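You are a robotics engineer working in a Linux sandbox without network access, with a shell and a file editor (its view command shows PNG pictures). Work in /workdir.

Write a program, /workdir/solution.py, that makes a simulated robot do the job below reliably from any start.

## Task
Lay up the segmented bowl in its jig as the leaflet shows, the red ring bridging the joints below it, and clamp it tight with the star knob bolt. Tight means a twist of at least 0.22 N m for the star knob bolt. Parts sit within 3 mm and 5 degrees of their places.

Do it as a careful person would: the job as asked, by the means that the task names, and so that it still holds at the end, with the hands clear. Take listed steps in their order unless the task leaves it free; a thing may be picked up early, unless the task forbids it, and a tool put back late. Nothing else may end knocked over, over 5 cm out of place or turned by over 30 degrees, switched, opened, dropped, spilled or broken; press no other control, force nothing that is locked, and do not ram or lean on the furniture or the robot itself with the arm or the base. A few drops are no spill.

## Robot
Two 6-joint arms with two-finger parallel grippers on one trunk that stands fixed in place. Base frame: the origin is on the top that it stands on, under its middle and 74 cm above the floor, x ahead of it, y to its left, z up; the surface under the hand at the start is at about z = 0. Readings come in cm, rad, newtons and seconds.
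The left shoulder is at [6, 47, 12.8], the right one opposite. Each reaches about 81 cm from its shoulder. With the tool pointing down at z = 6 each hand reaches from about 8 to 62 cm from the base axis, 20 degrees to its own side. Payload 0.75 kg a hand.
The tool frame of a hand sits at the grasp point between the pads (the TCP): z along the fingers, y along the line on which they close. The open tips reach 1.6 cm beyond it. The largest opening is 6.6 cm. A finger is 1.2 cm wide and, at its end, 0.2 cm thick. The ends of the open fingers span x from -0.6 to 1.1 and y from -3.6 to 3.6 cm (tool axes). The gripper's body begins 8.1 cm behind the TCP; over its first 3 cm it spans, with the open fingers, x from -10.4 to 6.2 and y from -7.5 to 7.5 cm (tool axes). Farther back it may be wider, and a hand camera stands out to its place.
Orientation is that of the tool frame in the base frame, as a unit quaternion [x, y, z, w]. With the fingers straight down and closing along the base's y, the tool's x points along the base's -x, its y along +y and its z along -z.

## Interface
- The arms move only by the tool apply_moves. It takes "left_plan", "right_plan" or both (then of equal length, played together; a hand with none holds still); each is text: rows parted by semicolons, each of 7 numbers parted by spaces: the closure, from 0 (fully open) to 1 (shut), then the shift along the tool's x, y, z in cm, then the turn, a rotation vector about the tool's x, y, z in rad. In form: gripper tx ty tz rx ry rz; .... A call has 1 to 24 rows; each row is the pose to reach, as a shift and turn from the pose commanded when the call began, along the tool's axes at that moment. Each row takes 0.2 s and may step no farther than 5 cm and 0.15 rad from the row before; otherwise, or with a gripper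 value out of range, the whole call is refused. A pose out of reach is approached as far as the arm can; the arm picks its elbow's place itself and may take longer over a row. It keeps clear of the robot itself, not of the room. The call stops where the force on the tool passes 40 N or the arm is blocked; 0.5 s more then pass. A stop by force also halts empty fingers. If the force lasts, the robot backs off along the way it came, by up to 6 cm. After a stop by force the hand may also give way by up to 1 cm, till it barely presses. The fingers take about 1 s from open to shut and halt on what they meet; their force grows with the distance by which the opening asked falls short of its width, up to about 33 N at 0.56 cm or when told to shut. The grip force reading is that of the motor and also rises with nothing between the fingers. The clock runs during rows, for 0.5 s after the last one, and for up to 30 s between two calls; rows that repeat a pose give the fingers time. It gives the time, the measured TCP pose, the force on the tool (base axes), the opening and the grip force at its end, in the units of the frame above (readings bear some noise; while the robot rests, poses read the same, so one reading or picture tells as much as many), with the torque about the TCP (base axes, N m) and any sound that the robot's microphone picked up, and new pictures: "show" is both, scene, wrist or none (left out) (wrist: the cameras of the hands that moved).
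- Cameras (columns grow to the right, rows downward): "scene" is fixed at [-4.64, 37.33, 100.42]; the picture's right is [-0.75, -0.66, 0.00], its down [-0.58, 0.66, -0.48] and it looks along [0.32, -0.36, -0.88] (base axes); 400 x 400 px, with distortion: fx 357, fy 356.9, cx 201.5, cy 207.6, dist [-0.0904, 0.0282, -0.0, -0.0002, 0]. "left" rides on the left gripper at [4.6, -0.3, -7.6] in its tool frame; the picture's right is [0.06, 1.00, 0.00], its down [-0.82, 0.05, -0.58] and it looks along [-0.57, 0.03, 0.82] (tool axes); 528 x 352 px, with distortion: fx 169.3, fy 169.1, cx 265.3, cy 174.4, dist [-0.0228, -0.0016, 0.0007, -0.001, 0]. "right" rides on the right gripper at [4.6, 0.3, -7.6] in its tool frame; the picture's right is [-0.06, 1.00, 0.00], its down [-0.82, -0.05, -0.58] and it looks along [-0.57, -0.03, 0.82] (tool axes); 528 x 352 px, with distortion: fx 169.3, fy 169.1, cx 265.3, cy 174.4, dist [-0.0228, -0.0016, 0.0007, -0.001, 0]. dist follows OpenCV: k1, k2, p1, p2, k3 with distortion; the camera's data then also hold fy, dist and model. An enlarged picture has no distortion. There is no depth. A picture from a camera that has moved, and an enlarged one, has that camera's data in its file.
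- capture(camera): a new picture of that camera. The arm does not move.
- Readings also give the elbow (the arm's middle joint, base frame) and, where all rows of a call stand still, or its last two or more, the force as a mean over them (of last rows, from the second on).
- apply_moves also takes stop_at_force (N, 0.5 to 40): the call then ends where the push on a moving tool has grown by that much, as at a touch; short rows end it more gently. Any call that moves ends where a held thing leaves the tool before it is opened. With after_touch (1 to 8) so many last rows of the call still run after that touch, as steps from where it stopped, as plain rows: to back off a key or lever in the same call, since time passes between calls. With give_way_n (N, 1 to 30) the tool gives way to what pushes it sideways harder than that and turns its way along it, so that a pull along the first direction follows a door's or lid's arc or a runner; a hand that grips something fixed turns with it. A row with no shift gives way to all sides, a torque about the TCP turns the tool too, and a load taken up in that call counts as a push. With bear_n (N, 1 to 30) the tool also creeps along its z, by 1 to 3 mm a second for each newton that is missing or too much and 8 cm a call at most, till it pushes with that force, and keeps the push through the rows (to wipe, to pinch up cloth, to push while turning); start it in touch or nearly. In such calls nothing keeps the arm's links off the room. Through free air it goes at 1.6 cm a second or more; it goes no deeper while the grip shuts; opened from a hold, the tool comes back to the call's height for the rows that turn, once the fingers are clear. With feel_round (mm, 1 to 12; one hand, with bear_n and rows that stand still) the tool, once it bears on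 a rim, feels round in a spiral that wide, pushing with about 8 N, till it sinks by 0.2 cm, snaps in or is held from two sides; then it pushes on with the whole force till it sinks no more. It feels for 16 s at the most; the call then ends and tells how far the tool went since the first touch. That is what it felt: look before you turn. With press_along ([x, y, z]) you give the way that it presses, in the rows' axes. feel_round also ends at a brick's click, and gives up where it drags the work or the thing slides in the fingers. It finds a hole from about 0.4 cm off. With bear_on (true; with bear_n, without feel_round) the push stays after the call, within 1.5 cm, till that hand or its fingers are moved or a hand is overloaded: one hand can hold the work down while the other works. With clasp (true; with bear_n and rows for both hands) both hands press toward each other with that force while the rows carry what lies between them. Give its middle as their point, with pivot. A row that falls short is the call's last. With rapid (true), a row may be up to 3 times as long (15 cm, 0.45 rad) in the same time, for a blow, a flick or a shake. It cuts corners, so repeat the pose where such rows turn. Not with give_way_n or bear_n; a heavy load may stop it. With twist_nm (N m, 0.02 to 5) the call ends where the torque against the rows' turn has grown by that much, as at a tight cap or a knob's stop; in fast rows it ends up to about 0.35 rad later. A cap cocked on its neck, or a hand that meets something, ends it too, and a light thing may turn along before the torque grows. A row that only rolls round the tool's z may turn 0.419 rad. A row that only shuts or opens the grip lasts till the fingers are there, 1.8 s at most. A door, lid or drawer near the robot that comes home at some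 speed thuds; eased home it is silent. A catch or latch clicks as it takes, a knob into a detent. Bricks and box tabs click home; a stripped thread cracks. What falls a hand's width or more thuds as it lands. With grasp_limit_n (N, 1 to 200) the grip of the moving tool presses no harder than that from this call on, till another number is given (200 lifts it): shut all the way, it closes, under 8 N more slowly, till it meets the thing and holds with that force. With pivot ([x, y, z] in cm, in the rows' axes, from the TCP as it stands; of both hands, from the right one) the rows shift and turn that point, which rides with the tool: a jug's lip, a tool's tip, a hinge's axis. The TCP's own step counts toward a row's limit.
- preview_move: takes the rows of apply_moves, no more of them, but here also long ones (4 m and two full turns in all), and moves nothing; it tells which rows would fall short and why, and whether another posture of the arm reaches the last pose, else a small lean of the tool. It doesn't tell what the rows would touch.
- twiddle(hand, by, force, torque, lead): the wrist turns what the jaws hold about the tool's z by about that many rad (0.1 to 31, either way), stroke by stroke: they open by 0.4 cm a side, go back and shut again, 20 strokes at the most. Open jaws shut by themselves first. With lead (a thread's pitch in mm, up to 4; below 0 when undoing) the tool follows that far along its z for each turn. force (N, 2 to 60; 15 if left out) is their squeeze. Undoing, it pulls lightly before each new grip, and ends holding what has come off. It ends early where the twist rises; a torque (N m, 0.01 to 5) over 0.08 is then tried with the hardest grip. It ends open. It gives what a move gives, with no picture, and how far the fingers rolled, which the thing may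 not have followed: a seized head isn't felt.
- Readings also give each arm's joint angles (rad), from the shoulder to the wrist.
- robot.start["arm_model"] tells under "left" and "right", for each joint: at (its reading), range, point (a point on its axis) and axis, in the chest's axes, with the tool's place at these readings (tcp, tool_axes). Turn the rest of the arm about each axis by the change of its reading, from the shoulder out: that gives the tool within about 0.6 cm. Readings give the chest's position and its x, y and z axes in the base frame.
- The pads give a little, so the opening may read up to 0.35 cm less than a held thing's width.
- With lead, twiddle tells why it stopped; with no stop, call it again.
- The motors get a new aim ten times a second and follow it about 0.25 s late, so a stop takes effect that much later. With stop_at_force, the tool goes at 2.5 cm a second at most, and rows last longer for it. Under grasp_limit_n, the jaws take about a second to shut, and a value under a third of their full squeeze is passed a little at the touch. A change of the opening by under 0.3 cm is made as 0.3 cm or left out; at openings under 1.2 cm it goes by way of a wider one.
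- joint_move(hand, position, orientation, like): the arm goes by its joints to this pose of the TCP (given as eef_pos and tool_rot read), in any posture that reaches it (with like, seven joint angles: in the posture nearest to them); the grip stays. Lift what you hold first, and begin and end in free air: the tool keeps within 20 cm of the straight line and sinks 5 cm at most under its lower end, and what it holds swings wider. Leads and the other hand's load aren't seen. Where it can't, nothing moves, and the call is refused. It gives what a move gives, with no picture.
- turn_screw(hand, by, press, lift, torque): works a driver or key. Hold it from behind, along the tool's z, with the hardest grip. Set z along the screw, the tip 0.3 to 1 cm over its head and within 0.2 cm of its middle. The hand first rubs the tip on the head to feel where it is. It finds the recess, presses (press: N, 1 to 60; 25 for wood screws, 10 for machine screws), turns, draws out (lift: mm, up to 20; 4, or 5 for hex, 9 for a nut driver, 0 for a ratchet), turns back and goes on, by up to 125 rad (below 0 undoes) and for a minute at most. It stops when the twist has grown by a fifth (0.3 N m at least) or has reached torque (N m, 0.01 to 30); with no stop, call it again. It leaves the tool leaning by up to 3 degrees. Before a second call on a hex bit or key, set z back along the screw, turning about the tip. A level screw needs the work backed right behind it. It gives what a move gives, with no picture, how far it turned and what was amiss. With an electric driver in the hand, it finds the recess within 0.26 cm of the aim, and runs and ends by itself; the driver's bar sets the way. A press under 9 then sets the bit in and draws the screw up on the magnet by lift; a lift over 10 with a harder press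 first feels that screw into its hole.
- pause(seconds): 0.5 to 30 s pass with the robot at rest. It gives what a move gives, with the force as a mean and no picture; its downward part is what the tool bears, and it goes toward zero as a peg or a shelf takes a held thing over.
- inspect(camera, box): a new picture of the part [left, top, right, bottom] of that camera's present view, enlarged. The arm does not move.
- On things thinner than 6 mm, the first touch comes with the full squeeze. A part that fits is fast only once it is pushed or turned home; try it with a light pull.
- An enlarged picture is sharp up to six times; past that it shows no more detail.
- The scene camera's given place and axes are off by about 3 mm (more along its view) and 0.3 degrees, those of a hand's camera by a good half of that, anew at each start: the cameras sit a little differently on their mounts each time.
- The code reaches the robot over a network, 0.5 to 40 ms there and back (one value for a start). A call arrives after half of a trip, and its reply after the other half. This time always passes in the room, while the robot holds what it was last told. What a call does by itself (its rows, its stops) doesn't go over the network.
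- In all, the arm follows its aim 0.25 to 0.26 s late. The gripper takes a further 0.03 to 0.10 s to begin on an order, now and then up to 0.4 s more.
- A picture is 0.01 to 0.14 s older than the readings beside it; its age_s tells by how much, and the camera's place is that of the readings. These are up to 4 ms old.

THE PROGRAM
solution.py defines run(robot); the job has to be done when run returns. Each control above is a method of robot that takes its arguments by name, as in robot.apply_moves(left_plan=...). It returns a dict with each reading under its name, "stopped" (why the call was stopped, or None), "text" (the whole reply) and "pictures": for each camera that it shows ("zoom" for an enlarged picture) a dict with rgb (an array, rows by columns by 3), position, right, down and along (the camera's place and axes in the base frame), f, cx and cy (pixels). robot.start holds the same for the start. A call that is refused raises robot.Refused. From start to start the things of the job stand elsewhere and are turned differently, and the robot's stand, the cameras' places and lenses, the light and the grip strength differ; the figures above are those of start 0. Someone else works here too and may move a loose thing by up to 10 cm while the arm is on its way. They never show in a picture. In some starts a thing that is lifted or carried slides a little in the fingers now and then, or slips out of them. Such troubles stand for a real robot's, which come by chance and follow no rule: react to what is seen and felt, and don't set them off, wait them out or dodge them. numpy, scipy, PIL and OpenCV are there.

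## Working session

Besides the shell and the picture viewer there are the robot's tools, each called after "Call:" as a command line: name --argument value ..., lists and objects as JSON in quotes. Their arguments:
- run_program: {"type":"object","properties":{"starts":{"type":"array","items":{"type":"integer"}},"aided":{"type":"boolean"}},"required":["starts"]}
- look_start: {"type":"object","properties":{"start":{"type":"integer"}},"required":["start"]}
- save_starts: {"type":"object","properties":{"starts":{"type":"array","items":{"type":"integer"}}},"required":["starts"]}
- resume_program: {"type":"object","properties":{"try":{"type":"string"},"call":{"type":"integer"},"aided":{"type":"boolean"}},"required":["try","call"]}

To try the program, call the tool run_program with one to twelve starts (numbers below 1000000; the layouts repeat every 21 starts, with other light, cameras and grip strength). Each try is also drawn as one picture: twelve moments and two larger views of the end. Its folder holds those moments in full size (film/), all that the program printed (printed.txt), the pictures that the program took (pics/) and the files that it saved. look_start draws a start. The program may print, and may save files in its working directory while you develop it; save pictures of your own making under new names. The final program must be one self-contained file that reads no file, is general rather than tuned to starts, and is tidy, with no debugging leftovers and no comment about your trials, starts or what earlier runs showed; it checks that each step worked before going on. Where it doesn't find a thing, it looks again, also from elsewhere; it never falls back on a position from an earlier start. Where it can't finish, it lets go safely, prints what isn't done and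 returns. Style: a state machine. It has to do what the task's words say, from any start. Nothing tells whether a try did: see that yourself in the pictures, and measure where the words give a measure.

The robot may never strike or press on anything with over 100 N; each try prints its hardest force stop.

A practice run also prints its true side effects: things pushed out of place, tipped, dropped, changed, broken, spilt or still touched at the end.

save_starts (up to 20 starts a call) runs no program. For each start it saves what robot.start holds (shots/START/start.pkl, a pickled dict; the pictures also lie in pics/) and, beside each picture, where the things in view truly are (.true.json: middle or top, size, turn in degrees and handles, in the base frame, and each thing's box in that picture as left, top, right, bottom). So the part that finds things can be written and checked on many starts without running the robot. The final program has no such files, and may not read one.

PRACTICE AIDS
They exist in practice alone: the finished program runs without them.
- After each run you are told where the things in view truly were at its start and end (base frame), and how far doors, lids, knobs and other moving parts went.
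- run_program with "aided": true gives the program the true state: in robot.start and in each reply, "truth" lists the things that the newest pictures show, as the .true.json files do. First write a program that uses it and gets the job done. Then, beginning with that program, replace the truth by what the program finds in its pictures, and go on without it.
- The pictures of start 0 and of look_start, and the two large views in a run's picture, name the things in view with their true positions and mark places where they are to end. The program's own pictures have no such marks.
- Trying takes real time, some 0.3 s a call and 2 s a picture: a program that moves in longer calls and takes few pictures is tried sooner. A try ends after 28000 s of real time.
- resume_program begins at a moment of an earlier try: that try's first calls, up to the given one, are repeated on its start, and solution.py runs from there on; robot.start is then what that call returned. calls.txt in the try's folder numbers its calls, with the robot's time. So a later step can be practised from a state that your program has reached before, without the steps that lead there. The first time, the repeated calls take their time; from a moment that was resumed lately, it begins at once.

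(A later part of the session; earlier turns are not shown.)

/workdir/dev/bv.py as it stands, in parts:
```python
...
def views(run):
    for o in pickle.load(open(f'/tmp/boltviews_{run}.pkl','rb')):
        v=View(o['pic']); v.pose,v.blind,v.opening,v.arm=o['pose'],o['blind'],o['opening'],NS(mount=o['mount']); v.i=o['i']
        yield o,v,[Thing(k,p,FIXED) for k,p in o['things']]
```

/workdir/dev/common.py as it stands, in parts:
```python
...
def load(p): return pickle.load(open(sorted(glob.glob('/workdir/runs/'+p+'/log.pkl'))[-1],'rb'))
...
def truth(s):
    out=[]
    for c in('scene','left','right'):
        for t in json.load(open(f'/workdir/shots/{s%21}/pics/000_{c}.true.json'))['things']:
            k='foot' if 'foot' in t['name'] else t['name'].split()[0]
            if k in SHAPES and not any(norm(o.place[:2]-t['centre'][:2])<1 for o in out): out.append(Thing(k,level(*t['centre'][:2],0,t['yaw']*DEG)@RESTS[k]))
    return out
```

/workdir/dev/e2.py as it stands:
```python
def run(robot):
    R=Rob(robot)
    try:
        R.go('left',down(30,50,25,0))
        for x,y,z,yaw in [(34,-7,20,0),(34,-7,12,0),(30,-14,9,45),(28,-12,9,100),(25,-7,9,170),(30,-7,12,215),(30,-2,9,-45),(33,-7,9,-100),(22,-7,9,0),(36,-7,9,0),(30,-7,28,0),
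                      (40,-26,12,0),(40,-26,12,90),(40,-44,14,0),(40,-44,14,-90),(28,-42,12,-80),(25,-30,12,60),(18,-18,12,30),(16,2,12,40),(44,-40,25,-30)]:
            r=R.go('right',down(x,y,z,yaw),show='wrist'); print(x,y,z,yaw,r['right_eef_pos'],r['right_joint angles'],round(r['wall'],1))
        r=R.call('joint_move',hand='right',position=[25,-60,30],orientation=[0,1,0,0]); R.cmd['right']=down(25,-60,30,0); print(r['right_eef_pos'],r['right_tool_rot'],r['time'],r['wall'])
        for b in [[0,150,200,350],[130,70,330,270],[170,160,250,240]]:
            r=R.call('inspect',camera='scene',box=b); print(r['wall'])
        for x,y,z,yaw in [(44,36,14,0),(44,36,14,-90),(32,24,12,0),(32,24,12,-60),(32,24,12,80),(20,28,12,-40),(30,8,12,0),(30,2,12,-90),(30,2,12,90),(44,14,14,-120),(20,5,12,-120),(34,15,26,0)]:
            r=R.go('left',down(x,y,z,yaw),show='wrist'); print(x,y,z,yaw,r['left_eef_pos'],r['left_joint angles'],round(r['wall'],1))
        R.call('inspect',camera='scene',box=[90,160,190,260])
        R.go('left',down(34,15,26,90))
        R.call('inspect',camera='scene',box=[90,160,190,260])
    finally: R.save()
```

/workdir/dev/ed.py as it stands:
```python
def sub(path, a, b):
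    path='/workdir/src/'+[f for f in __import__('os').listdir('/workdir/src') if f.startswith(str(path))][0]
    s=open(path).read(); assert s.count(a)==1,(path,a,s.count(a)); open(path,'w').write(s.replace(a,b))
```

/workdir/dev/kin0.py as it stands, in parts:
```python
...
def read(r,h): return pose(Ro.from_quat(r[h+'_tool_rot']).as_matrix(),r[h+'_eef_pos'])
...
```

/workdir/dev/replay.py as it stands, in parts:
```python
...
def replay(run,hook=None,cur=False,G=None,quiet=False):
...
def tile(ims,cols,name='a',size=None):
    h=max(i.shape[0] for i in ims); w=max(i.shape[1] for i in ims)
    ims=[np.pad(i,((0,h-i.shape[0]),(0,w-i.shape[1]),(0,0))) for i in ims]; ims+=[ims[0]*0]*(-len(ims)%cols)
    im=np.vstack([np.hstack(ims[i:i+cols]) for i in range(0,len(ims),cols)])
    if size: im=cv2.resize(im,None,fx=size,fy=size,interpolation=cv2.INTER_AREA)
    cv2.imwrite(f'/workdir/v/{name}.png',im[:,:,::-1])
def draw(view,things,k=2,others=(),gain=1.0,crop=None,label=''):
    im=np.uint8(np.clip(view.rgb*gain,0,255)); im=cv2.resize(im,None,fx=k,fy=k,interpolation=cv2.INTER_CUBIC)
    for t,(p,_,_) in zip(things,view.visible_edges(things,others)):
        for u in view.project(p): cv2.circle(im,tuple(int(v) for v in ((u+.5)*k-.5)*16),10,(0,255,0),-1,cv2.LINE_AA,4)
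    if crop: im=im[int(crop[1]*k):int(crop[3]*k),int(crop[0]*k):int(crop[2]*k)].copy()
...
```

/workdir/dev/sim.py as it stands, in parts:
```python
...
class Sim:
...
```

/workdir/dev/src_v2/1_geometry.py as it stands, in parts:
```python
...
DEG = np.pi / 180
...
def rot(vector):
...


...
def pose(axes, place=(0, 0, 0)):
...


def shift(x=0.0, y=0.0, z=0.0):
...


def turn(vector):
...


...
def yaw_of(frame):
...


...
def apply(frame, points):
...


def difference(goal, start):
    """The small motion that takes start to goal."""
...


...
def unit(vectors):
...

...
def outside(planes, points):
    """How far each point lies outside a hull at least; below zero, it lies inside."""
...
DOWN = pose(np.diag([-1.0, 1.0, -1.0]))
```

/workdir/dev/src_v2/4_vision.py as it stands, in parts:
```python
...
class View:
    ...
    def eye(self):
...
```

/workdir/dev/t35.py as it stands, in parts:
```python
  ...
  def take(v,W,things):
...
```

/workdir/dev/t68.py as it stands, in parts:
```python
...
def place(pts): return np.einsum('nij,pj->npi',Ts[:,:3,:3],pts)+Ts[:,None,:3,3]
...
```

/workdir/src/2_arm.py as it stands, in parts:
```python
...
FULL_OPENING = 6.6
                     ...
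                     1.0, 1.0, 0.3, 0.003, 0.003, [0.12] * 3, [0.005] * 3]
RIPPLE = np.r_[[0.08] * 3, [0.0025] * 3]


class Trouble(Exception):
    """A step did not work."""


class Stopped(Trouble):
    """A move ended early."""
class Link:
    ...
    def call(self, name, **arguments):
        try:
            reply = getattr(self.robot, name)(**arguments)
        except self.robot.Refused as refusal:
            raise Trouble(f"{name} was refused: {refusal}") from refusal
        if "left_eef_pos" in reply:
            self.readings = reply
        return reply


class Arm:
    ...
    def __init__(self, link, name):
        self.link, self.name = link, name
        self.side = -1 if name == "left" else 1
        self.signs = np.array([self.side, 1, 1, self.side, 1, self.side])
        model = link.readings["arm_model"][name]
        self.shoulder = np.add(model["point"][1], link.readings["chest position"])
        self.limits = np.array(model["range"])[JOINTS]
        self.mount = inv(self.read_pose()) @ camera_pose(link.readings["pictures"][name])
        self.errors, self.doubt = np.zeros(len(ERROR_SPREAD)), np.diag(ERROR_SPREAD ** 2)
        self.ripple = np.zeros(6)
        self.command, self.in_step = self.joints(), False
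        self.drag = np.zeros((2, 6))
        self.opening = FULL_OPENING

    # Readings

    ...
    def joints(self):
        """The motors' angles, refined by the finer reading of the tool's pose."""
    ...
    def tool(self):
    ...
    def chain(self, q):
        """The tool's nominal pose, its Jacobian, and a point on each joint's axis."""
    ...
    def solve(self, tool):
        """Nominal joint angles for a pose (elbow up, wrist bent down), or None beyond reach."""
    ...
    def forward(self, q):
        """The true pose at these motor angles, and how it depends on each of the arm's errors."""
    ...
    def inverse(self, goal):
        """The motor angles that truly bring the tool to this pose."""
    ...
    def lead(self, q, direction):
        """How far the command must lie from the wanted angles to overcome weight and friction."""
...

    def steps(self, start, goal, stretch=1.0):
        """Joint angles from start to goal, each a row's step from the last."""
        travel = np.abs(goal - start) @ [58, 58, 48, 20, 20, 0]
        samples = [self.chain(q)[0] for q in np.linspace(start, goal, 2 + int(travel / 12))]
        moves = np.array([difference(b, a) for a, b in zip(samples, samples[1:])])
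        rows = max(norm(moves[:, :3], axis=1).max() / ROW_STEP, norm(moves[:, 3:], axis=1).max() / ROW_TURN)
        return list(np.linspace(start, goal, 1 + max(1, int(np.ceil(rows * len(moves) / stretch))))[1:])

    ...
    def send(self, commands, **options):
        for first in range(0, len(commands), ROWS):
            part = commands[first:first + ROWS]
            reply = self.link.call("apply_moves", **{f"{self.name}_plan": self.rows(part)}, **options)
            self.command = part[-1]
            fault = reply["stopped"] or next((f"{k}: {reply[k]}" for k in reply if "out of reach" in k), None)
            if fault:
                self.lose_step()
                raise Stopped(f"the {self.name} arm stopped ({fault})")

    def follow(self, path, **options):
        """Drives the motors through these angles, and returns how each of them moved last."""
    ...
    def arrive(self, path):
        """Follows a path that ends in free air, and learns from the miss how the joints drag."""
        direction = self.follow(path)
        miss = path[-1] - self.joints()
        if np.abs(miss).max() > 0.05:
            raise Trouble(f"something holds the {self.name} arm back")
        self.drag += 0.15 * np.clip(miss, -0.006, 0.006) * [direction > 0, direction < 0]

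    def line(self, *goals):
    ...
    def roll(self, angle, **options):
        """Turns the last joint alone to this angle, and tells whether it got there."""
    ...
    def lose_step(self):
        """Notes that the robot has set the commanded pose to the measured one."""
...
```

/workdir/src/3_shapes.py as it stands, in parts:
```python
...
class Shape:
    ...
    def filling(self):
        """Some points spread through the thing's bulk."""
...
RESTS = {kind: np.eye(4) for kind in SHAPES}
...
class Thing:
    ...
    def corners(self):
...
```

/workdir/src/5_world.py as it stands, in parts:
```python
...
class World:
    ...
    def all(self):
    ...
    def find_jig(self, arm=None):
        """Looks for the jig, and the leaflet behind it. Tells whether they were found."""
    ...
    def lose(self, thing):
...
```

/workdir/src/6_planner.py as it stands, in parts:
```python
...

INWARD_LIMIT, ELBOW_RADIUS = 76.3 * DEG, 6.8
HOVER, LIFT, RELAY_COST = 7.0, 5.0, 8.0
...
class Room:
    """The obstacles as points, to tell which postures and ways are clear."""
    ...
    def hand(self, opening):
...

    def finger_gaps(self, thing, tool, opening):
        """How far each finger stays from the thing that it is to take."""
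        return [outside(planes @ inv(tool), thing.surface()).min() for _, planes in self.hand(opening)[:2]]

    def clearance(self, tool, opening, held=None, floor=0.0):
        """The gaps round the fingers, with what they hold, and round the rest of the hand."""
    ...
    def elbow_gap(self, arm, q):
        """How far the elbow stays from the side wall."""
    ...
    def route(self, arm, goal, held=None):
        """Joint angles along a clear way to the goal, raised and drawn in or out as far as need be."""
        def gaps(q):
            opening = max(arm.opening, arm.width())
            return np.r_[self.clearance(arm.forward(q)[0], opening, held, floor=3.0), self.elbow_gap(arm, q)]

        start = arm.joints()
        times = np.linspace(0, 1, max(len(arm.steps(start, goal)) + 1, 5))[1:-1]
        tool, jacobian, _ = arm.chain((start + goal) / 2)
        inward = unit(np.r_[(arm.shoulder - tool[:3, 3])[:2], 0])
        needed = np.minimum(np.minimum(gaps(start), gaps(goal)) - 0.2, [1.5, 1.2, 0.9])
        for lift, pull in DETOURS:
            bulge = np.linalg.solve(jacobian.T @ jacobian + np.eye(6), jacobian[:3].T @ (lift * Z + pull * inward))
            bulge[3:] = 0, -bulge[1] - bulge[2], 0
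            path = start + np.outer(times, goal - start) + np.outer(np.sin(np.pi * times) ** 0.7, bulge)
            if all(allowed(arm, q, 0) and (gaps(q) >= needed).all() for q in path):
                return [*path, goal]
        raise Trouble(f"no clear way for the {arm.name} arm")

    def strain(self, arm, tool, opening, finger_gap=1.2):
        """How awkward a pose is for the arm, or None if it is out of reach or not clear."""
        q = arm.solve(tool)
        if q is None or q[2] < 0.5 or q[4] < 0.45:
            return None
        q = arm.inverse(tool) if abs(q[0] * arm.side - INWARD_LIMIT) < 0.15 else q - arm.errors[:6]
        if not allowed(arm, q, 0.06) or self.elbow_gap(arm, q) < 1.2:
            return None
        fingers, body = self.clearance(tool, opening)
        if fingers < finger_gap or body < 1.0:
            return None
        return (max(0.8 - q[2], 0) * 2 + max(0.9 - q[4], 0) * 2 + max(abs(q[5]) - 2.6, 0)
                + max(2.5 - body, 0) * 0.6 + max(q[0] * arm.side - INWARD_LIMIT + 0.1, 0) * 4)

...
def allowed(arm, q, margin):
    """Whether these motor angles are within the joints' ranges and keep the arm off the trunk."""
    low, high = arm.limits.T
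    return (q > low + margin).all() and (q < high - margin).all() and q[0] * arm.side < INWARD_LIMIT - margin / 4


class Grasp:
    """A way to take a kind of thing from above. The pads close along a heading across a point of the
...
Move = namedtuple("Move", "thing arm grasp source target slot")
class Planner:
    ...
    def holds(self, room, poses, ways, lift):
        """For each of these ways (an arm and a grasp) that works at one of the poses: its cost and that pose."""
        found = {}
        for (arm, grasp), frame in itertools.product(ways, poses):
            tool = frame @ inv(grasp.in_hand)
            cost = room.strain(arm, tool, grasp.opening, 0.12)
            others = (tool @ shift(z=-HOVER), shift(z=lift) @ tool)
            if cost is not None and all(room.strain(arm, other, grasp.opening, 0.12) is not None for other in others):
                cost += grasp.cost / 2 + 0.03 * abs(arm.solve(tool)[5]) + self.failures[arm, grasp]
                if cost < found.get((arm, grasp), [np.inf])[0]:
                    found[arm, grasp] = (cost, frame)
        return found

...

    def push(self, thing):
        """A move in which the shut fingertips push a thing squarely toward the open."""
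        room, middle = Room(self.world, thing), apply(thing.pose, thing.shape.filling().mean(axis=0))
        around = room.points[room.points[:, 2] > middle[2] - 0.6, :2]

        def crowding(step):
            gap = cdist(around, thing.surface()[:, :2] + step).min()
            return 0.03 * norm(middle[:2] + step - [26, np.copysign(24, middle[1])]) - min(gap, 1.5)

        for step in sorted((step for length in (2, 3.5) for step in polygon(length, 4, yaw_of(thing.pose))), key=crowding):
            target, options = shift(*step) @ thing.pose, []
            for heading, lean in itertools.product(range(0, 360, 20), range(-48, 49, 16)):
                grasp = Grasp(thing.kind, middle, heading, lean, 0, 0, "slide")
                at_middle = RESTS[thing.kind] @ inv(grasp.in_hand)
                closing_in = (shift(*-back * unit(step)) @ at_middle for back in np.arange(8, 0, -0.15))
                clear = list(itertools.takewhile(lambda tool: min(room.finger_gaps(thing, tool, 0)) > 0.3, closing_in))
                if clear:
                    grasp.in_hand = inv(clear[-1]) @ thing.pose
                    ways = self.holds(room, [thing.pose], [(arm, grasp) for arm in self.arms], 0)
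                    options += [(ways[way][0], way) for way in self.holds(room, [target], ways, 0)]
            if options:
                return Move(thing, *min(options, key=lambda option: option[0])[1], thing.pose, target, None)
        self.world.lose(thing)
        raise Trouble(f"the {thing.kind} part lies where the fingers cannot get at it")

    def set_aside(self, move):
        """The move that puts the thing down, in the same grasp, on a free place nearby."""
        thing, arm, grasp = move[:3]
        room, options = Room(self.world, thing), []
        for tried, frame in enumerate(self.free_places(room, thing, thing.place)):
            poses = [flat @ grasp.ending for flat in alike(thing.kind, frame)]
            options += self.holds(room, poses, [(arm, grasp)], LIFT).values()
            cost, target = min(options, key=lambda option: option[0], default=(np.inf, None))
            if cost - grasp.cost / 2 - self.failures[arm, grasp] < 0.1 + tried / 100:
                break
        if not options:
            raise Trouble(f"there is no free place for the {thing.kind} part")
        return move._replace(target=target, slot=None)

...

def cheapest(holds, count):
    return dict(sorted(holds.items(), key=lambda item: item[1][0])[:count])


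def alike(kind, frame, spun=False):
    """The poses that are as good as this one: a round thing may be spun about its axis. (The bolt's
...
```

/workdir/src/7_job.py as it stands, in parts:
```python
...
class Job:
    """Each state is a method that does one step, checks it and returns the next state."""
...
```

```bash
cd /workdir/dev; python - <<'E'
from ed import sub
sub(2,'''RIPPLE = np.r_[[0.08] * 3, [0.0025] * 3]
''','''RIPPLE = np.r_[[0.08] * 3, [0.0025] * 3]

# The robot keeps these balls round the hand (place and radius) off these drums round the arm's own
# foot (radius and height).
HAND_BALLS = np.array([(x, side * y, z, radius) for side in (-1, 1) for x, y, z, radius in (
    (0.3, 3.4, -0.1, 1.7), (0, 3.6, -4.5, 3.6), (0.1, 4.8, -9.2, 3.6), (4.3, 1.9, -9.6, 2.6), (-2.9, 0, -11.8, 6.2))])
FOOT_DRUMS = np.array([(10.7, 8.4), (4.5, 19.0)])
''')
sub(2,'''    def steps(self, start, goal, stretch=1.0):''','''    def foot_gap(self, q):
        """How much nearer to its own foot the arm would let the hand come."""
        balls = apply(self.chain(q + self.lead(q, np.zeros(6)))[0], HAND_BALLS[:, :3])
        beyond = np.c_[norm(balls[:, :2] - self.shoulder[:2], axis=1), balls[:, 2]] - FOOT_DRUMS[:, None]
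        return (norm(beyond.clip(0), axis=2) - HAND_BALLS[:, 3]).min() - self.shyness

    def steps(self, start, goal, stretch=1.0):''')
sub(2,'''        self.opening = FULL_OPENING

''','''        self.opening, self.shyness = FULL_OPENING, 0.0

''')
sub(2,'''                self.lose_step()
                raise Stopped''','''                self.lose_step()
                if "robot's body" in fault and self.foot_gap(self.command) < 1:
                    self.shyness += max(self.foot_gap(self.command), 0) + 0.1
                raise Stopped''')
sub(2,'''        miss = path[-1] - self.joints()
        if np.abs(miss).max() > 0.05:
            raise Trouble(f"something holds the {self.name} arm back")
        self.drag += 0.15 * np.clip(miss, -0.006, 0.006) * [direction > 0, direction < 0]
''','''        if norm(difference(self.forward(path[-1])[0], self.tool()) * [1, 1, 1, 20, 20, 20]) > 2:
            raise Trouble(f"something holds the {self.name} arm back")
        self.drag += 0.15 * np.clip(path[-1] - self.joints(), -0.006, 0.006) * [direction > 0, direction < 0]
''')
sub(6,'''            return np.r_[self.clearance(arm.forward(q)[0], opening, held, floor=3.0), self.elbow_gap(arm, q)]
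''','''            return np.r_[self.clearance(arm.forward(q)[0], opening, held, floor=3.0), self.elbow_gap(arm, q), arm.foot_gap(q)]
''')
sub(6,'[1.5, 1.2, 0.9])','[1.5, 1.2, 0.9, 1.0])')
sub(6,'''        q = arm.inverse(tool) if abs(q[0] * arm.side - INWARD_LIMIT) < 0.15 else q - arm.errors[:6]
        if not allowed(arm, q, 0.06) or self.elbow_gap(arm, q) < 1.2:
            return None
''','''        near_limit = abs(q[0] * arm.side - INWARD_LIMIT) < 0.15 or norm((tool[:3, 3] - arm.shoulder)[:2]) < 26
        q = arm.inverse(tool) if near_limit else q - arm.errors[:6]
        foot_gap = arm.foot_gap(q) if near_limit else 3.0
        if not allowed(arm, q, 0.06) or self.elbow_gap(arm, q) < 1.2 or foot_gap < 0.1:
            return None
''')
sub(6,'''                + max(2.5 - body, 0) * 0.6 + max(q[0]''','''                + max(2.5 - body, 0) * 0.6 + max(1.2 - foot_gap, 0) + max(q[0]''')
sub(6,'''    low, high = arm.limits.T
    return (q > low + margin).all() and (q < high - margin).all() and q[0] * arm.side < INWARD_LIMIT - margin / 4
''','''    low, high = arm.limits.T
    return ((q > low + margin).all() and (q < high - margin).all() and q[1] > BACKWARD_LIMIT + margin
            and OUTWARD_LIMIT + margin < q[0] * arm.side < INWARD_LIMIT - margin / 4)
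''')
sub(6,'INWARD_LIMIT, ELBOW_RADIUS = 76.3 * DEG, 6.8','INWARD_LIMIT, OUTWARD_LIMIT, BACKWARD_LIMIT, ELBOW_RADIUS = 76.3 * DEG, -62 * DEG, -58 * DEG, 6.8')
sub(6,'''            cost = room.strain(arm, tool, grasp.opening, 0.12)
            others = (tool @ shift(z=-HOVER), shift(z=lift) @ tool)
            if cost is not None and all(room.strain(arm, other, grasp.opening, 0.12) is not None for other in others):
                cost += grasp.cost / 2 + 0.03 * abs(arm.solve(tool)[5]) + self.failures[arm, grasp]
''','''            strains = (room.strain(arm, at, grasp.opening, 0.12) for at in (tool, tool @ shift(z=-HOVER), shift(z=lift) @ tool))
            strains = list(itertools.takewhile(lambda strain: strain is not None, strains))
            if len(strains) == 3:
                cost = max(strains) + grasp.cost / 2 + 0.03 * abs(arm.solve(tool)[5]) + self.failures[arm, grasp]
''')
E
cat > t69.py <<'E'
from common import *
from sim import Sim
rec,free=pickle.load(open('/tmp/body.pkl','rb')); A={a.name:a for a in Job(Sim(0)).arms}; out=[]
for T,q,n,*_ in rec:
    a=A[n]; a.lead=lambda *k:0; q=a.solve(shift(*a.shoulder[:2])@T)
    if allowed(a,q,0.02): out.append((a.foot_gap(q),T[2,3],*np.degrees(q[:5])))
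out=np.array(out); print(len(out),np.percentile(out[out[:,1]<10,0],[1,5,25,50,75,95,99]),np.percentile(out[out[:,1]>10,0],[1,5,25,50,75,95,99])); print(out[np.argsort(-out[:,0])[:6]])
E
python t69.py; (timeout 280 python t24.py 1 3 4 5 2 8 12 > /tmp/a.out 2>&1 &  timeout 280 python t24.py 7 11 13 14 15 16 19 > /tmp/b.out 2>&1; wait; cat /tmp/a.out /tmp/b.out)
```

```text
335 [-1.16 -0.85 -0.27  0.05  0.37  0.68  1.03] [-2.46 -2.02 -1.7  -0.7   0.35  1.17  1.51]
[[  1.51  11.79  14.73 -14.39 140.98  -9.35  99.4 ]
 [  1.5   11.57  48.97 -28.69 144.01  -7.47  92.09]
 [  1.25   3.59  22.76  16.1  129.76  -5.07  88.63]
 [  1.17  11.93  39.88 -16.11 141.15  -7.05  99.48]
 [  1.17  12.3   -7.78  -8.08 141.75  20.16 102.26]
 [  1.16   8.9   27.79  -8.66 135.48  -7.19  86.94]]
1 [32. -8.] 9 dR0 dR0 dL0 dL24 pR0 pR0 pL12 pL12 rL0 rR12 rR12 rR0 rL12 rL24 rL24 [49]rR40sl*8,-31>8,-32 rR24
3 [31. -6.] 82 dL12 dL12 dR12 dR0 pR0 pR12 pR0 pL12 rL12 rL12 rL12 rR0 rR12 rR0 rL24 [drag0]rR32sl*8,-33>6,-32 [drag0]rR32sl*6,-32>4,-31 [drag0]rR32sl*4,-31>6,-32 [drag0]rR32sl*6,-32>4,-31 [drag0]rR32sl*4,-31>6,-32 [drag0]rR32sl*6,-32>4,-31 [drag0]rR32sl*4,-31>6,-32 [drag0]rR32sl*6,-32>4,-31 [drag0]rR32sl*4,-31>6,-32 [drag0]rR32sl*6,-32>4,-31 [drag0]rR32sl*4,-31>6,-32 [drag0]rR32sl*6,-32>4,-31 [drag0]rR32sl*4,-31>6,-32 [drag0]rR32sl*6,-32>4,-31 [drag0]rR32sl*4,-31>6,-32 [drag0]rR32sl*6,-32>4,-31 [drag0]rR32sl*4,-31>6,-32 [drag0]rR32sl*6,-32>4,-31 [drag0]rR32sl*4,-31>6,-32 [drag0]rR32sl*6,-32>4,-31 [drag0]rR32sl*4,-31>6,-32 [drag0]rR32sl*6,-32>4,-31 [drag0]rR32sl*4,-31>6,-32 [drag0]rR32sl*6,-32>4,-31 [drag0]rR32sl*4,-31>6,-32 [drag0]rR32sl*6,-32>4,-31
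4 [27. -3.] 17 dR0 dR12 dR0 dL12 pL0 pL0 pR12 [44]pR40sl*7,-32>7,-31 pR24*7,-31>17,-15 pR0 rR0 rL0 rL0 rL12 rL36 rR36 [49]rL24sl*10,8>11,8 rL24 [-39]rR32sl*7,-23>7,-23 rR24*7,-23>29,-18 rR0
5 [32. -8.] 10 dR12 dR12 dR12 [-39]dR24sl*7,-26>7,-26 dR24 pR0 pR12 pL0 pL12 rL12 rR12 rR0 rR12 rR12 rR0 rL0 rL12
2 [31. -6.] 12 dR0 dR24 dR24 [-33]dL32sl*6,23>6,23 dL24 pL0 pR0 pR0 [-33]pR24sl*22,-48>22,-48 pR24 rR12 rR0 rR0 rR12 rR0 rR0 rL0 rR12
8 [32. -7.] 13 dR0 dR0 dR0 dL0 pL0 pR0 pR0 pL12 rL12 rL12 rL0 rR0 rR12 rR12 [-25]rR8sl*14,-12>14,-12 rR12 [14]rL24sl*13,11>13,11 rL12
12 [33. -3.] 11 dR0 dR12 dL0 dL12 pL0 pL12 pR0 pR0 rR0 rR12 rR12 rL0 rL0 rL12 rR12 [-33]rL32sl*12,-5>12,-5 rR24
7 [27.  3.] 18 dR0 dR12 dL12 [39]dL48sl*3,18>3,17 dL36*3,17>20,18 dL0 pL0 pL12 pR12 [drag0]pR32sl*7,-24>10,-24 [-33]pR24sl*10,-24>10,-24 pR24*10,-24>26,-12 pR0 rR12 rL0 rL0 rL0 rR12 rR12 rR24 [-25]rL24sl*11,7>8,10 rL24*8,10>23,18 rL0
11 [32.  3.] 10 dR0 dR0 dL0 dL12 pL12 pR12 pR0 pL12 rL0 rL0 rL12 rL24 rR0 rR12 [-49]rR32sl*21,-44>20,-43 rR24 ? fL0
13 [31.  3.] 13 dR0 dL0 dL0 [drag0]dR32sl*8,-27>12,-26 [-33]dR8sl*12,-26>12,-26 dR12*12,-26>32,-12 dR0 pR12 pR12 pL12 pR24 rR0 rR0 rR0 rL12 rL0 rL0 rR12 [25]rL16sl*48,1>44,-2 rR12*44,-2>23,-9 rR12
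14 [32. -7.] 8 dL12 dL12 dR36 [25]dR24sl*48,-15>48,-15 dR0 pR0 pR12 pL12 pL0 rL12 rR0 rR12 rR0 rR12 rR12 rL12 rL36
15 [32. -7.] 9 dL0 dR0 dR12 dR12 pR0 pL0 pR12 [33]pL24sl*59,21>59,21 pL24*59,21>26,6 pL12 rL0 rR0 rR12 rR0 rR24 rL12 rL12 rR0
16 [31. -7.] 11 dL0 dR0 dR0 dL12 pL0 pR12 pR24 [25]pR24sl*20,-50>20,-50 pR24*20,-50>32,-21 pR0 rR12 rR0 rR12 rR12 rL12 rL0 rR0 rL0*29,6>32,9 rL12
19 [32. -7.] 14 dL0 dL12 dR0*44,-5>32,-24 dR0 dR30*56,-35>32,-24 dR0 pR0 pL12 pL12 pR0 rR0 rR12 rR12 rL0 rL12 rL12 [-25]rL16sl*14,2>14,1 rL24 [33]rR16sl*8,-30>8,-30 rR24
```

```bash
cd /workdir/dev; python - <<'E'
from ed import sub
s=open('../src/6_planner.py').read()
a=s.index('    def push(self, thing):'); b=s.index('    def set_aside(self, move):')
s=s[:a]+'''    def push(self, thing):
        """A move in which the shut fingertips push a thing to where it can be gripped, or toward the open."""
        room, ways = Room(self.world, thing), self.ways(thing.kind, "seat")
        around = room.points[room.points[:, 2] > thing.place[2] - 0.6, :2]

        def awkwardness(frame):
            gap = cdist(around, apply(frame, thing.shape.samples[:, :3])[:, :2]).min()
            cost = 0.03 * norm(frame[:2, 3] - [26, np.copysign(24, frame[1, 3])]) - min(gap, 1.5)
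            picks = {} if thing.astray else self.holds(room, alike(thing.kind, frame), ways, LIFT)
            return cost + min([3, *(cost for cost, _ in picks.values())])

        for contact, step, _ in sorted(shoves(thing), key=lambda shove: sum(map(awkwardness, shove[2]))):
            target, options = shift(*step) @ thing.pose, []
            for heading, lean in itertools.product(range(0, 360, 20), range(-48, 49, 16)):
                grasp = Grasp(thing.kind, contact, heading, lean, 0, 0, "slide")
                tool, backs = RESTS[thing.kind] @ inv(grasp.in_hand), np.outer(np.arange(4, -1, -0.15), unit(step))
                touches = np.min(room.finger_gaps(thing, tool, 0, backs), axis=0) < 0.3
                if touches.argmax() > 0:
                    grasp.in_hand = inv(shift(*-backs[touches.argmax() - 1]) @ tool) @ thing.pose
                    starts = self.holds(room, [thing.pose], [(arm, grasp) for arm in self.arms], 0)
                    options += [(starts[way][0] + cost, way) for way, (cost, _) in self.holds(room, [target], starts, 0).items()]
            if options:
                return Move(thing, *min(options, key=lambda option: option[0])[1], thing.pose, target, None)
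        self.world.lose(thing)
        raise Trouble(f"the {thing.kind} part lies where the fingers cannot get at it")

'''+s[b:]
s=s.replace('''    def finger_gaps(self, thing, tool, opening):
        """How far each finger stays from the thing that it is to take."""
        return [outside(planes @ inv(tool), thing.surface()).min() for _, planes in self.hand(opening)[:2]]
''','''    def finger_gaps(self, thing, tool, opening, shifts=np.zeros(3)):
        """How far each finger stays from the thing that it is to take, also if that is shifted."""
        surface = thing.surface() + shifts[..., None, :]
        return [outside(planes @ inv(tool), surface).min(axis=-1) for _, planes in self.hand(opening)[:2]]
''')
s=s.replace('''def cheapest(holds, count):''','''def shoves(thing):
    """Straight pushes on the sides of a thing, in which the fingertips do not slip: the point of
    contact, the step, and the poses that it may slide and turn to, by how its weight is borne."""
    middle = apply(thing.pose, thing.shape.filling().mean(axis=0))
    outline = thing.corners()[:, :2][ConvexHull(thing.corners()[:, :2]).vertices]
    for start, end in zip(outline, np.roll(outline, -1, axis=0)):
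        side = np.r_[end - start, 0]
        inward = np.cross(Z, unit(side))
        shares = (0.5, 0.9 / norm(side), 1 - 0.9 / norm(side)) if norm(side) > 2.5 else (0.5,)
        for share, slant, length in itertools.product(shares, (0, -0.35, 0.35), (2, 3.5, 5)):
            contact, step = np.r_[start, middle[2]] + share * side, rot(Z * slant) @ inward * length
            motions = [shoved(middle, contact, inward, step, gyration) for gyration in (1.9, 2.9)]
            if all(motion is not None for motion in motions):
                yield contact, step, [motion @ thing.pose for motion in motions]


def shoved(middle, contact, inward, step, gyration):
    """How a thing moves on the table when a point of its side is pushed along, or None if that slips."""
    motion = np.eye(4)
    for _ in range(10):
        centre = apply(motion, middle)
        lever_arm = apply(motion, contact) - centre
        spin = np.cross(lever_arm, step / 10) / (gyration ** 2 + lever_arm @ lever_arm)
        glide = step / 10 - np.cross(spin, lever_arm)
        if unit(glide) @ motion[:3, :3] @ inward < np.cos(35 * DEG):
            return None
        motion = shift(*centre + glide) @ turn(spin) @ shift(*-centre) @ motion
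    return motion


def cheapest(holds, count):''')
open('../src/6_planner.py','w').write(s)
E
cat > t70.py <<'E'
from common import *
from sim import Sim
for s,kind,xy in((3,'red',(8,-33)),(7,'pale',(7,-24)),(13,'dark',(8,-27)),(1,'red',(8,-31)),(4,'pale',(7,-32))):
    J=Job(Sim(s)); W=J.world; W.find_jig(); W.things=[t for t in truth(s) if norm(t.place[:2]-xy)<2]; t=W.things[0]; P=J.planner
    for k in range(3):
        t0=time.time(); m=P.push(t); step=m.target[:3,3]-m.source[:3,3]; T=m.source@inv(m.grasp.in_hand); tip=apply(T,Z*1.6)
        c,st,outs=min((x for x in shoves(t) if norm(x[1]-step)<1e-6),key=lambda x:abs(np.cross(x[0]-tip,unit(step))[2]))
        pk=[min([9,*(c for c,_ in P.holds(Room(W,t),[o],P.ways(t.kind,'seat'),LIFT).values())]) for o in outs]
        print(s,t.place[:2].round(1),round(yaw_of(t.pose)/DEG),'contact',c,'tip',tip,'step',step[:2],'z',T[:3,2],'gap',round(m.arm.foot_gap(m.arm.inverse(T)),1),[(o[:2,3].round(1).tolist(),round(yaw_of(o)/DEG)) for o in outs],np.round(pk,1),round(time.time()-t0),flush=True)
        t.pose=outs[1]
        if pk[1]<9: break
E
timeout 400 python t70.py
```

```text
3 [  7.5 -33.4] 50 contact [  5.41 -32.65   0.98] tip [  2.06 -32.04   1.55] step [ 4.77 -1.5 ] z [-0.57 -0.48 -0.67] gap 1.1 [([12.4, -34.4], 63), ([12.3, -34.6], 57)] [9 9] 8
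3 [ 12.3 -34.6] 57 contact [ 10.18 -34.15   0.98] tip [  8.41 -33.91   1.12] step [ 4.92 -0.91] z [-0.26 -0.46 -0.85] gap 1.0 [([17.3, -35.0], 70), ([17.3, -35.3], 64)] [0.5 1.6] 11
7 [  7. -24.] -174 contact [  5.31 -24.18   0.99] tip [  3.1  -25.21   1.14] step [3.14 1.54] z [-0.53  0.   -0.85] gap 3.4 [([10.0, -23.3], 156), ([10.1, -22.9], 172)] [0.7 9. ] 6
7 [ 10.1 -22.9] 172 contact [  8.46 -22.64   0.99] tip [  6.93 -22.42   1.07] step [ 4.95 -0.68] z [-0.28 -0.   -0.96] gap 6.6 [([15.0, -23.9], 160), ([15.1, -23.7], 167)] [0. 0.] 7
13 [  8.5 -26.7] -162 contact [ 10.09 -28.78   0.99] tip [ 10.53 -29.82   1.07] step [-1.75  4.68] z [-0.21 -0.18 -0.96] gap 3.4 [([5.7, -23.8], -115), ([5.9, -23.0], -133)] [0.4 9. ] 7
13 [  5.9 -23. ] -133 contact [  3.01 -21.46   0.99] tip [  2.2  -19.87   1.14] step [ 2.05 -4.56] z [-0.53 -0.   -0.85] gap 8.5 [([8.3, -24.9], -85), ([8.4, -25.7], -99)] [0.2 0.2] 9
1 [  7.6 -31.2] -117 contact [  4.82 -30.65   0.98] tip [  3.1  -29.41   1.55] step [ 3.25 -3.8 ] z [-0.57 -0.48 -0.67] gap 3.7 [([10.3, -32.5], -63), ([10.7, -33.3], -82)] [0.5 9. ] 9
1 [ 10.7 -33.3] -82 contact [  8.12 -34.45   0.98] tip [  6.53 -34.12   1.12] step [ 4.83 -1.28] z [-0.26 -0.46 -0.85] gap 0.1 [([13.7, -32.9], -29), ([14.5, -33.3], -48)] [0.  0.1] 8
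4 [  7.1 -31.6] 61 contact [  8.84 -33.56   0.99] tip [  9.34 -35.3    1.14] step [-1.58  4.74] z [-0.26 -0.46 -0.85] gap 0.3 [([4.7, -28.2], 96), ([4.9, -27.6], 83)] [0.2 0.3] 9
```

```bash
cd /workdir/dev; python - <<'E'
from ed import sub
sub(6,"np.outer(np.arange(4, -1, -0.15), unit(step))","np.outer(np.arange(2.2, -2, -0.15), unit(step))")
E
sed -i 's/for s,kind,xy in(.*/for s,kind,xy in((3,"red",(8,-33)),(7,"pale",(7,-24))):/' t70.py; timeout 200 python t70.py
```

```text
3 [  7.5 -33.4] 50 contact [ 10.08 -34.56   0.98] tip [ 10.91 -36.33   1.12] step [-0.92  1.77] z [-0.26 -0.46 -0.85] gap 0.4 [([6.3, -32.5], 68), ([6.4, -32.2], 62)] [9 9] 18
3 [  6.4 -32.2] 62 contact [  9.15 -32.79   0.98] tip [  9.81 -33.74   1.12] step [-3.16  3.87] z [-0.41 -0.34 -0.85] gap 0.6 [([3.7, -30.8], 116), ([3.3, -30.0], 96)] [1.2 9. ] 10
3 [  3.3 -30. ] 96 contact [  5.71 -29.71   0.98] tip [  6.56 -30.45   1.12] step [-1.62  1.18] z [-0.41 -0.34 -0.85] gap 2.5 [([1.9, -29.6], 116), ([1.8, -29.3], 109)] [0.6 0.5] 17
7 [  7. -24.] -174 contact [  5.31 -24.18   0.99] tip [  3.03 -25.08   1.4 ] step [3.14 1.54] z [-0.53  0.   -0.85] gap 3.6 [([10.0, -23.3], 156), ([10.1, -22.9], 172)] [0.7 9. ] 6
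7 [ 10.1 -22.9] 172 contact [  8.46 -22.64   0.99] tip [  6.93 -22.42   1.07] step [ 4.95 -0.68] z [-0.28 -0.   -0.96] gap 6.6 [([15.0, -23.9], 160), ([15.1, -23.7], 167)] [0. 0.] 8
```

```bash
cd /workdir/dev; python - <<'E'
from ed import sub
sub(6,"cost=0.0, rolled=0):\n        tool = turn(Z * heading * DEG) @ DOWN @ turn(Y * lean * DEG)\n","cost=0.0, rolled=0, tilt=0):\n        tool = turn(Z * heading * DEG) @ DOWN @ turn(Y * lean * DEG) @ turn(X * tilt * DEG)\n")
sub(6,"cost + (lean / 40) ** 2\n","cost + (lean / 40) ** 2 + (tilt / 30) ** 2\n")
sub(6,'''            for heading, lean in itertools.product(range(0, 360, 20), range(-48, 49, 16)):
                grasp = Grasp(thing.kind, contact, heading, lean, 0, 0, "slide")
''','''            for heading, lean, tilt in itertools.product(range(0, 360, 40), range(-45, 46, 15), (0, -20, 20)):
                grasp = Grasp(thing.kind, contact, heading, lean, 0, 0, "slide", tilt=tilt)
''')
sub(6,"cost = 0.03 * norm(frame[:2, 3] - [26","cost = 0.1 * norm(frame[:2, 3] - [26")
E
sed -i 's/for s,kind,xy in(.*/for s,kind,xy in((3,"red",(8,-33)),(7,"pale",(7,-24)),(13,"dark",(8,-27)),(1,"red",(8,-31)),(4,"pale",(7,-32))):/' t70.py; timeout 200 python t70.py
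```

```text
3 [  7.5 -33.4] 50 contact [  5.41 -32.65   0.98] tip [  3.56 -32.15   1.12] step [ 4.77 -1.5 ] z [-0.42 -0.4  -0.81] gap 2.0 [([12.4, -34.4], 63), ([12.3, -34.6], 57)] [9 9] 9
3 [ 12.3 -34.6] 57 contact [ 10.18 -34.15   0.98] tip [  7.98 -33.81   1.12] step [ 4.92 -0.91] z [-0.42 -0.4  -0.81] gap 1.5 [([17.3, -35.0], 70), ([17.3, -35.3], 64)] [0.5 1.6] 12
7 [  7. -24.] -174 contact [  5.31 -24.18   0.99] tip [  3.07 -25.22   1.38] step [3.14 1.54] z [-0.47 -0.17 -0.87] gap 5.4 [([10.0, -23.3], 156), ([10.1, -22.9], 172)] [0.7 9. ] 6
7 [ 10.1 -22.9] 172 contact [  8.46 -22.64   0.99] tip [  6.94 -22.42   1.06] step [ 4.95 -0.68] z [-0.26  0.   -0.97] gap 6.6 [([15.0, -23.9], 160), ([15.1, -23.7], 167)] [0. 0.] 8
13 [  8.5 -26.7] -162 contact [  8.66 -30.     0.99] tip [  9.35 -30.89   1.06] step [-3.25  3.8 ] z [-0.38 -0.18 -0.91] gap 3.9 [([8.0, -23.9], 146), ([7.2, -23.4], 163)] [0.7 9. ] 8
13 [  7.2 -23.4] 163 contact [  5.58 -22.85   0.99] tip [  3.4  -22.19   1.13] step [ 4.77 -1.49] z [-0.5   0.   -0.87] gap 6.3 [([11.8, -25.2], 151), ([11.9, -25.0], 158)] [0.2 0.3] 7
1 [  7.6 -31.2] -117 contact [  4.82 -30.65   0.98] tip [  3.63 -29.33   1.05] step [ 3.25 -3.8 ] z [-0.38 -0.18 -0.91] gap 3.4 [([10.3, -32.5], -63), ([10.7, -33.3], -82)] [0.5 9. ] 10
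1 [ 10.7 -33.3] -82 contact [  8.33 -33.64   0.98] tip [  6.32 -33.19   1.12] step [ 4.83 -1.28] z [-0.42 -0.4  -0.81] gap 1.5 [([15.1, -33.4], -50), ([15.3, -33.9], -64)] [0.1 0.1] 9
4 [  7.1 -31.6] 61 contact [  8.84 -33.56   0.99] tip [  9.16 -35.1    1.13] step [-1.58  4.74] z [-0.42 -0.4  -0.81] gap 0.9 [([4.7, -28.2], 96), ([4.9, -27.6], 83)] [0.2 0.3] 11
```

```bash
cd /workdir/dev; python - <<'E'
s=open('../src/6_planner.py').read()
a=s.index("                if touches.argmax() > 0:"); b=s.index("            if options:\n                return Move(thing, *min(")
s=s[:a]+'''                if touches.argmax() > 0:
                    back = backs[touches.argmax() - 1]
                    grasp.in_hand, grasp.cost = inv(shift(*-back) @ tool) @ thing.pose, grasp.cost + norm(back)
                    starts = self.holds(room, [thing.pose], [(arm, grasp) for arm in self.arms], 0)
                    ends = self.holds(room, [target], starts, 0)
                    options += [(starts[way][0] + ends[way][0], way) for way in ends]
'''+s[b:]
open('../src/6_planner.py','w').write(s)
E
cat > t71.py <<'E'
from replay import *
import copy
G={}; ims=[]; out=[]
def hook(J,n,i0):
    W=J.world
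    if n=='recover': hook.before=[(t.kind,t.pose.copy(),bool(t.slot)) for t in W.things]; hook.lost=W.lost[0].pose.copy()
    if n=='examine':
        for v in J.views[-3:]:
            print(v.i,{(t.kind+str(t.place[:2].round())):round(float(s),2) for t,s in v.support.items() if s and (t.slot or t is W.jig or t in W.lost)},G['difference'](v.pose,v.prior)*[10,10,10,57,57,57])
            ims.append(draw(v,[W.jig,*W.things,G['Thing']('dark',hook.lost)],2,crop=(120,30,420,300),gain=1.3))
        print('--',[(t.kind,t.pose.round(2).tolist()) for t in W.things if t.astray])
    if J.R.i>149: raise End
replay('032*',hook,G=G); tile(ims,3,size=.8)
E
timeout 300 python t71.py
```

```text
release: something holds the left arm back
97 {'jig[32. -7.]': 0.27, 'dark[ 32. -14.]': 0.36, 'dark[39. -7.]': 0.39, 'dark[25. -7.]': 0.4} [-0.  0. -0.  0.  0.  0.]
99 {'jig[32. -7.]': 0.9, 'dark[39. -7.]': 0.95, 'dark[25. -7.]': 0.9} [-0.69 -0.23  0.06 -0.07  0.15  0.09]
101 {'jig[32. -7.]': 0.85, 'dark[39. -7.]': 0.94, 'dark[25. -7.]': 0.98} [ 0.31 -0.02 -1.32  0.14 -0.1   0.22]
-- []
104 {'jig[32. -7.]': 0.81, 'dark[39. -7.]': 0.95, 'dark[25. -7.]': 1.0} [ 0.24 -0.36 -0.14 -0.01  0.09  0.15]
106 {'jig[32. -7.]': 0.83, 'dark[39. -7.]': 1.0, 'dark[25. -7.]': 0.97} [-0.08 -0.02  0.37  0.12 -0.01  0.05]
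108 {'jig[32. -7.]': 0.78, 'dark[39. -7.]': 1.0, 'dark[25. -7.]': 0.95} [ 0.42 -0.65  0.21  0.08  0.05 -0.07]
-- []
146 {'jig[32. -7.]': 0.89, 'dark[39. -7.]': 1.0, 'dark[25. -7.]': 0.99, 'dark[ 32. -14.]': 1.0} [-0.17 -0.21 -0.05  0.01  0.02 -0.01]
148 {'jig[32. -7.]': 0.87, 'dark[39. -7.]': 0.94, 'dark[25. -7.]': 0.88, 'dark[ 32. -14.]': 0.87} [ 0.13  0.07  0.15 -0.05  0.04 -0.06]
150 {'jig[32. -7.]': 0.82, 'dark[39. -7.]': 0.89, 'dark[25. -7.]': 0.98, 'dark[ 32. -14.]': 0.97} [-0.18 -0.14  0.07  0.02 -0.02 -0.1 ]
-- [('dark', [[-0.01, 1.0, -0.08, 31.37], [-1.0, -0.01, 0.01, 0.27], [0.01, 0.08, 1.0, 2.39], [0.0, 0.0, 0.0, 1.0]])]
END 
```

View /workdir/v/a.png

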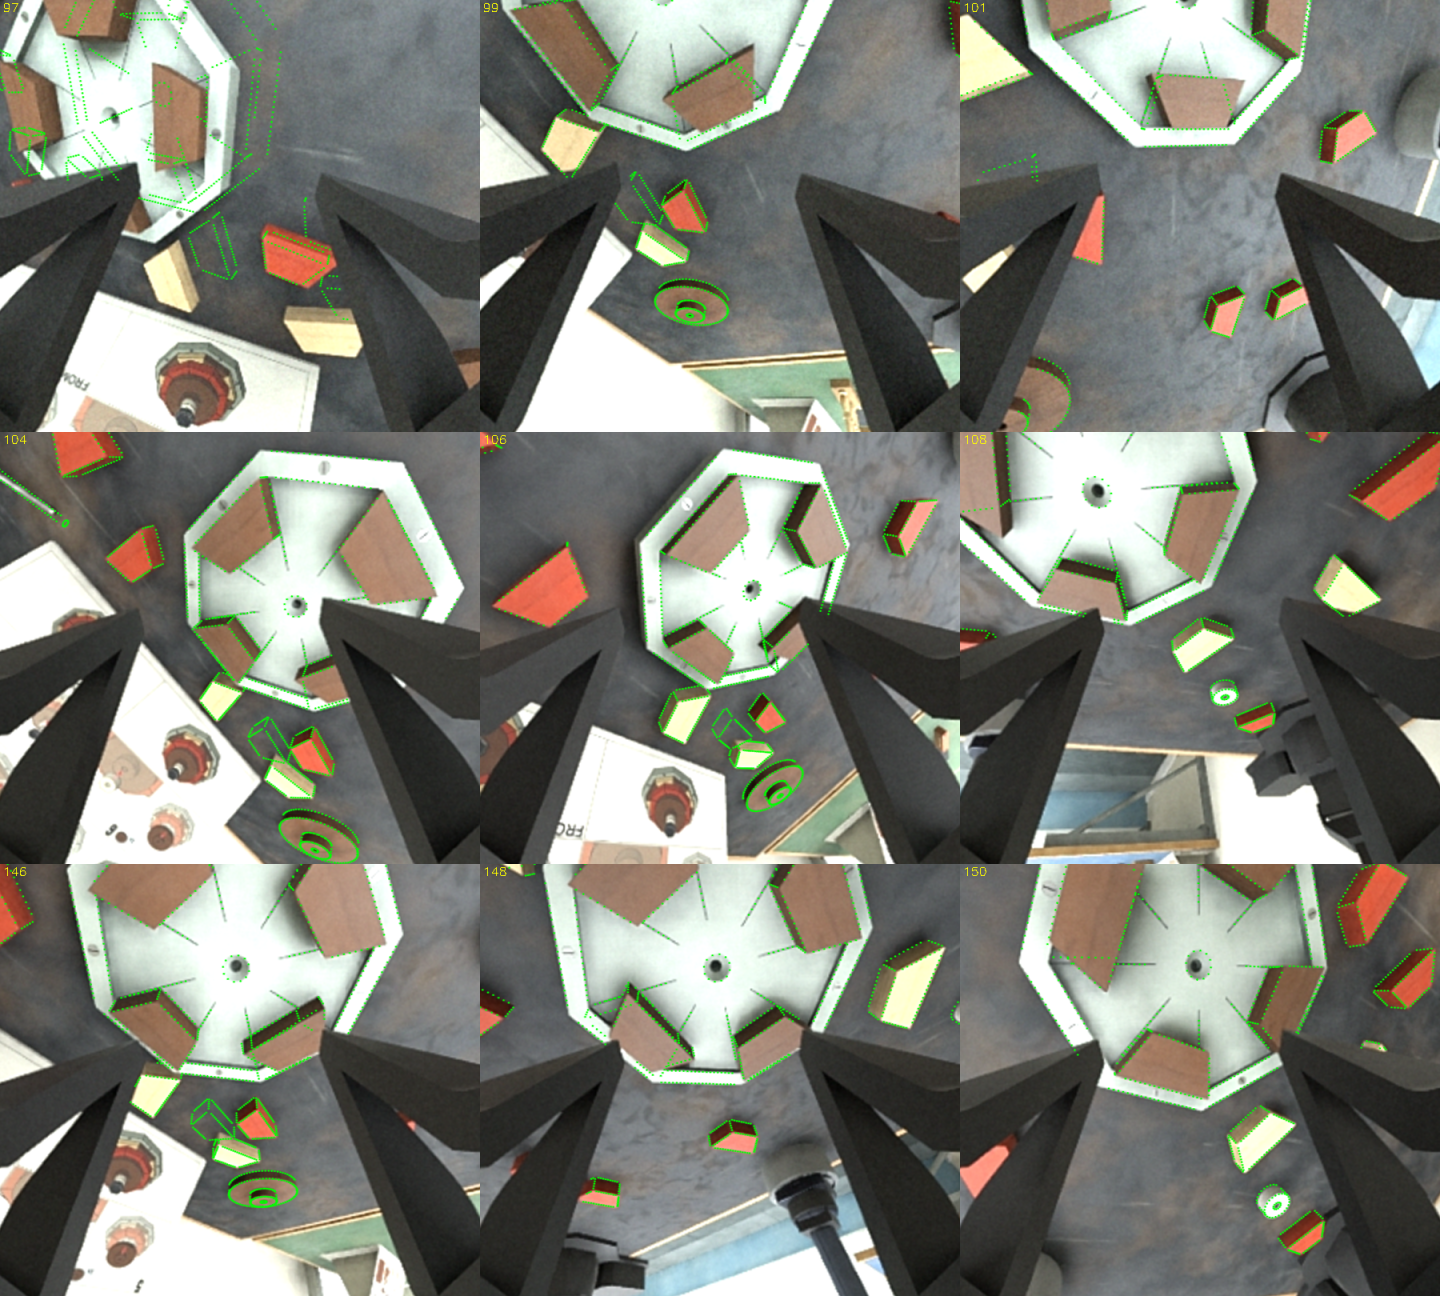

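```bash
cd /workdir/dev; python - <<'E'
from common import *
L=load('032*')
for i in range(95,101):
    n,kw,r=L[i]; p=r.get('pictures',{}).get('left')
    print(i,n,r['time'],r.get('left_eef_pos'),r.get('left_joint angles'),p and (p.get('age_s'),p['position']),r.get('stopped'))
print(L[96][1]); print([k for k in L[96][2]]); print(L[97][2]['text'][:400])
# how far did the pose change between a move's reply and the following capture?
for run in('032*','031*','030*'):
  L=load(run); out=[]
  for i in range(2,len(L)):
    if L[i][0]=='capture' and L[i][1]['camera']!='scene' and 'left_eef_pos' in L[i][2] and 'left_eef_pos' in L[i-1][2]:
        h=L[i][1]['camera']; out.append((round(norm(np.subtract(L[i][2][h+'_eef_pos'],L[i-1][2][h+'_eef_pos'])),2),i))
  print(sorted(out)[-5:],len(out))
E
```

```text
95 apply_moves 152.1 [34.87, 0.83, 8.68] [0.976, 1.056, 0.0, 0.325, 0.106, 1.965, 0.991] None None
96 apply_moves 154.2 [34.41, 6.19, 14.71] [0.85, 0.384, 0.0, 1.349, 0.3, 1.264, 0.709] None NoneTraceback (most recent call last):
  File "<stdin>", line 5, in <module>
KeyError: 'time'
```

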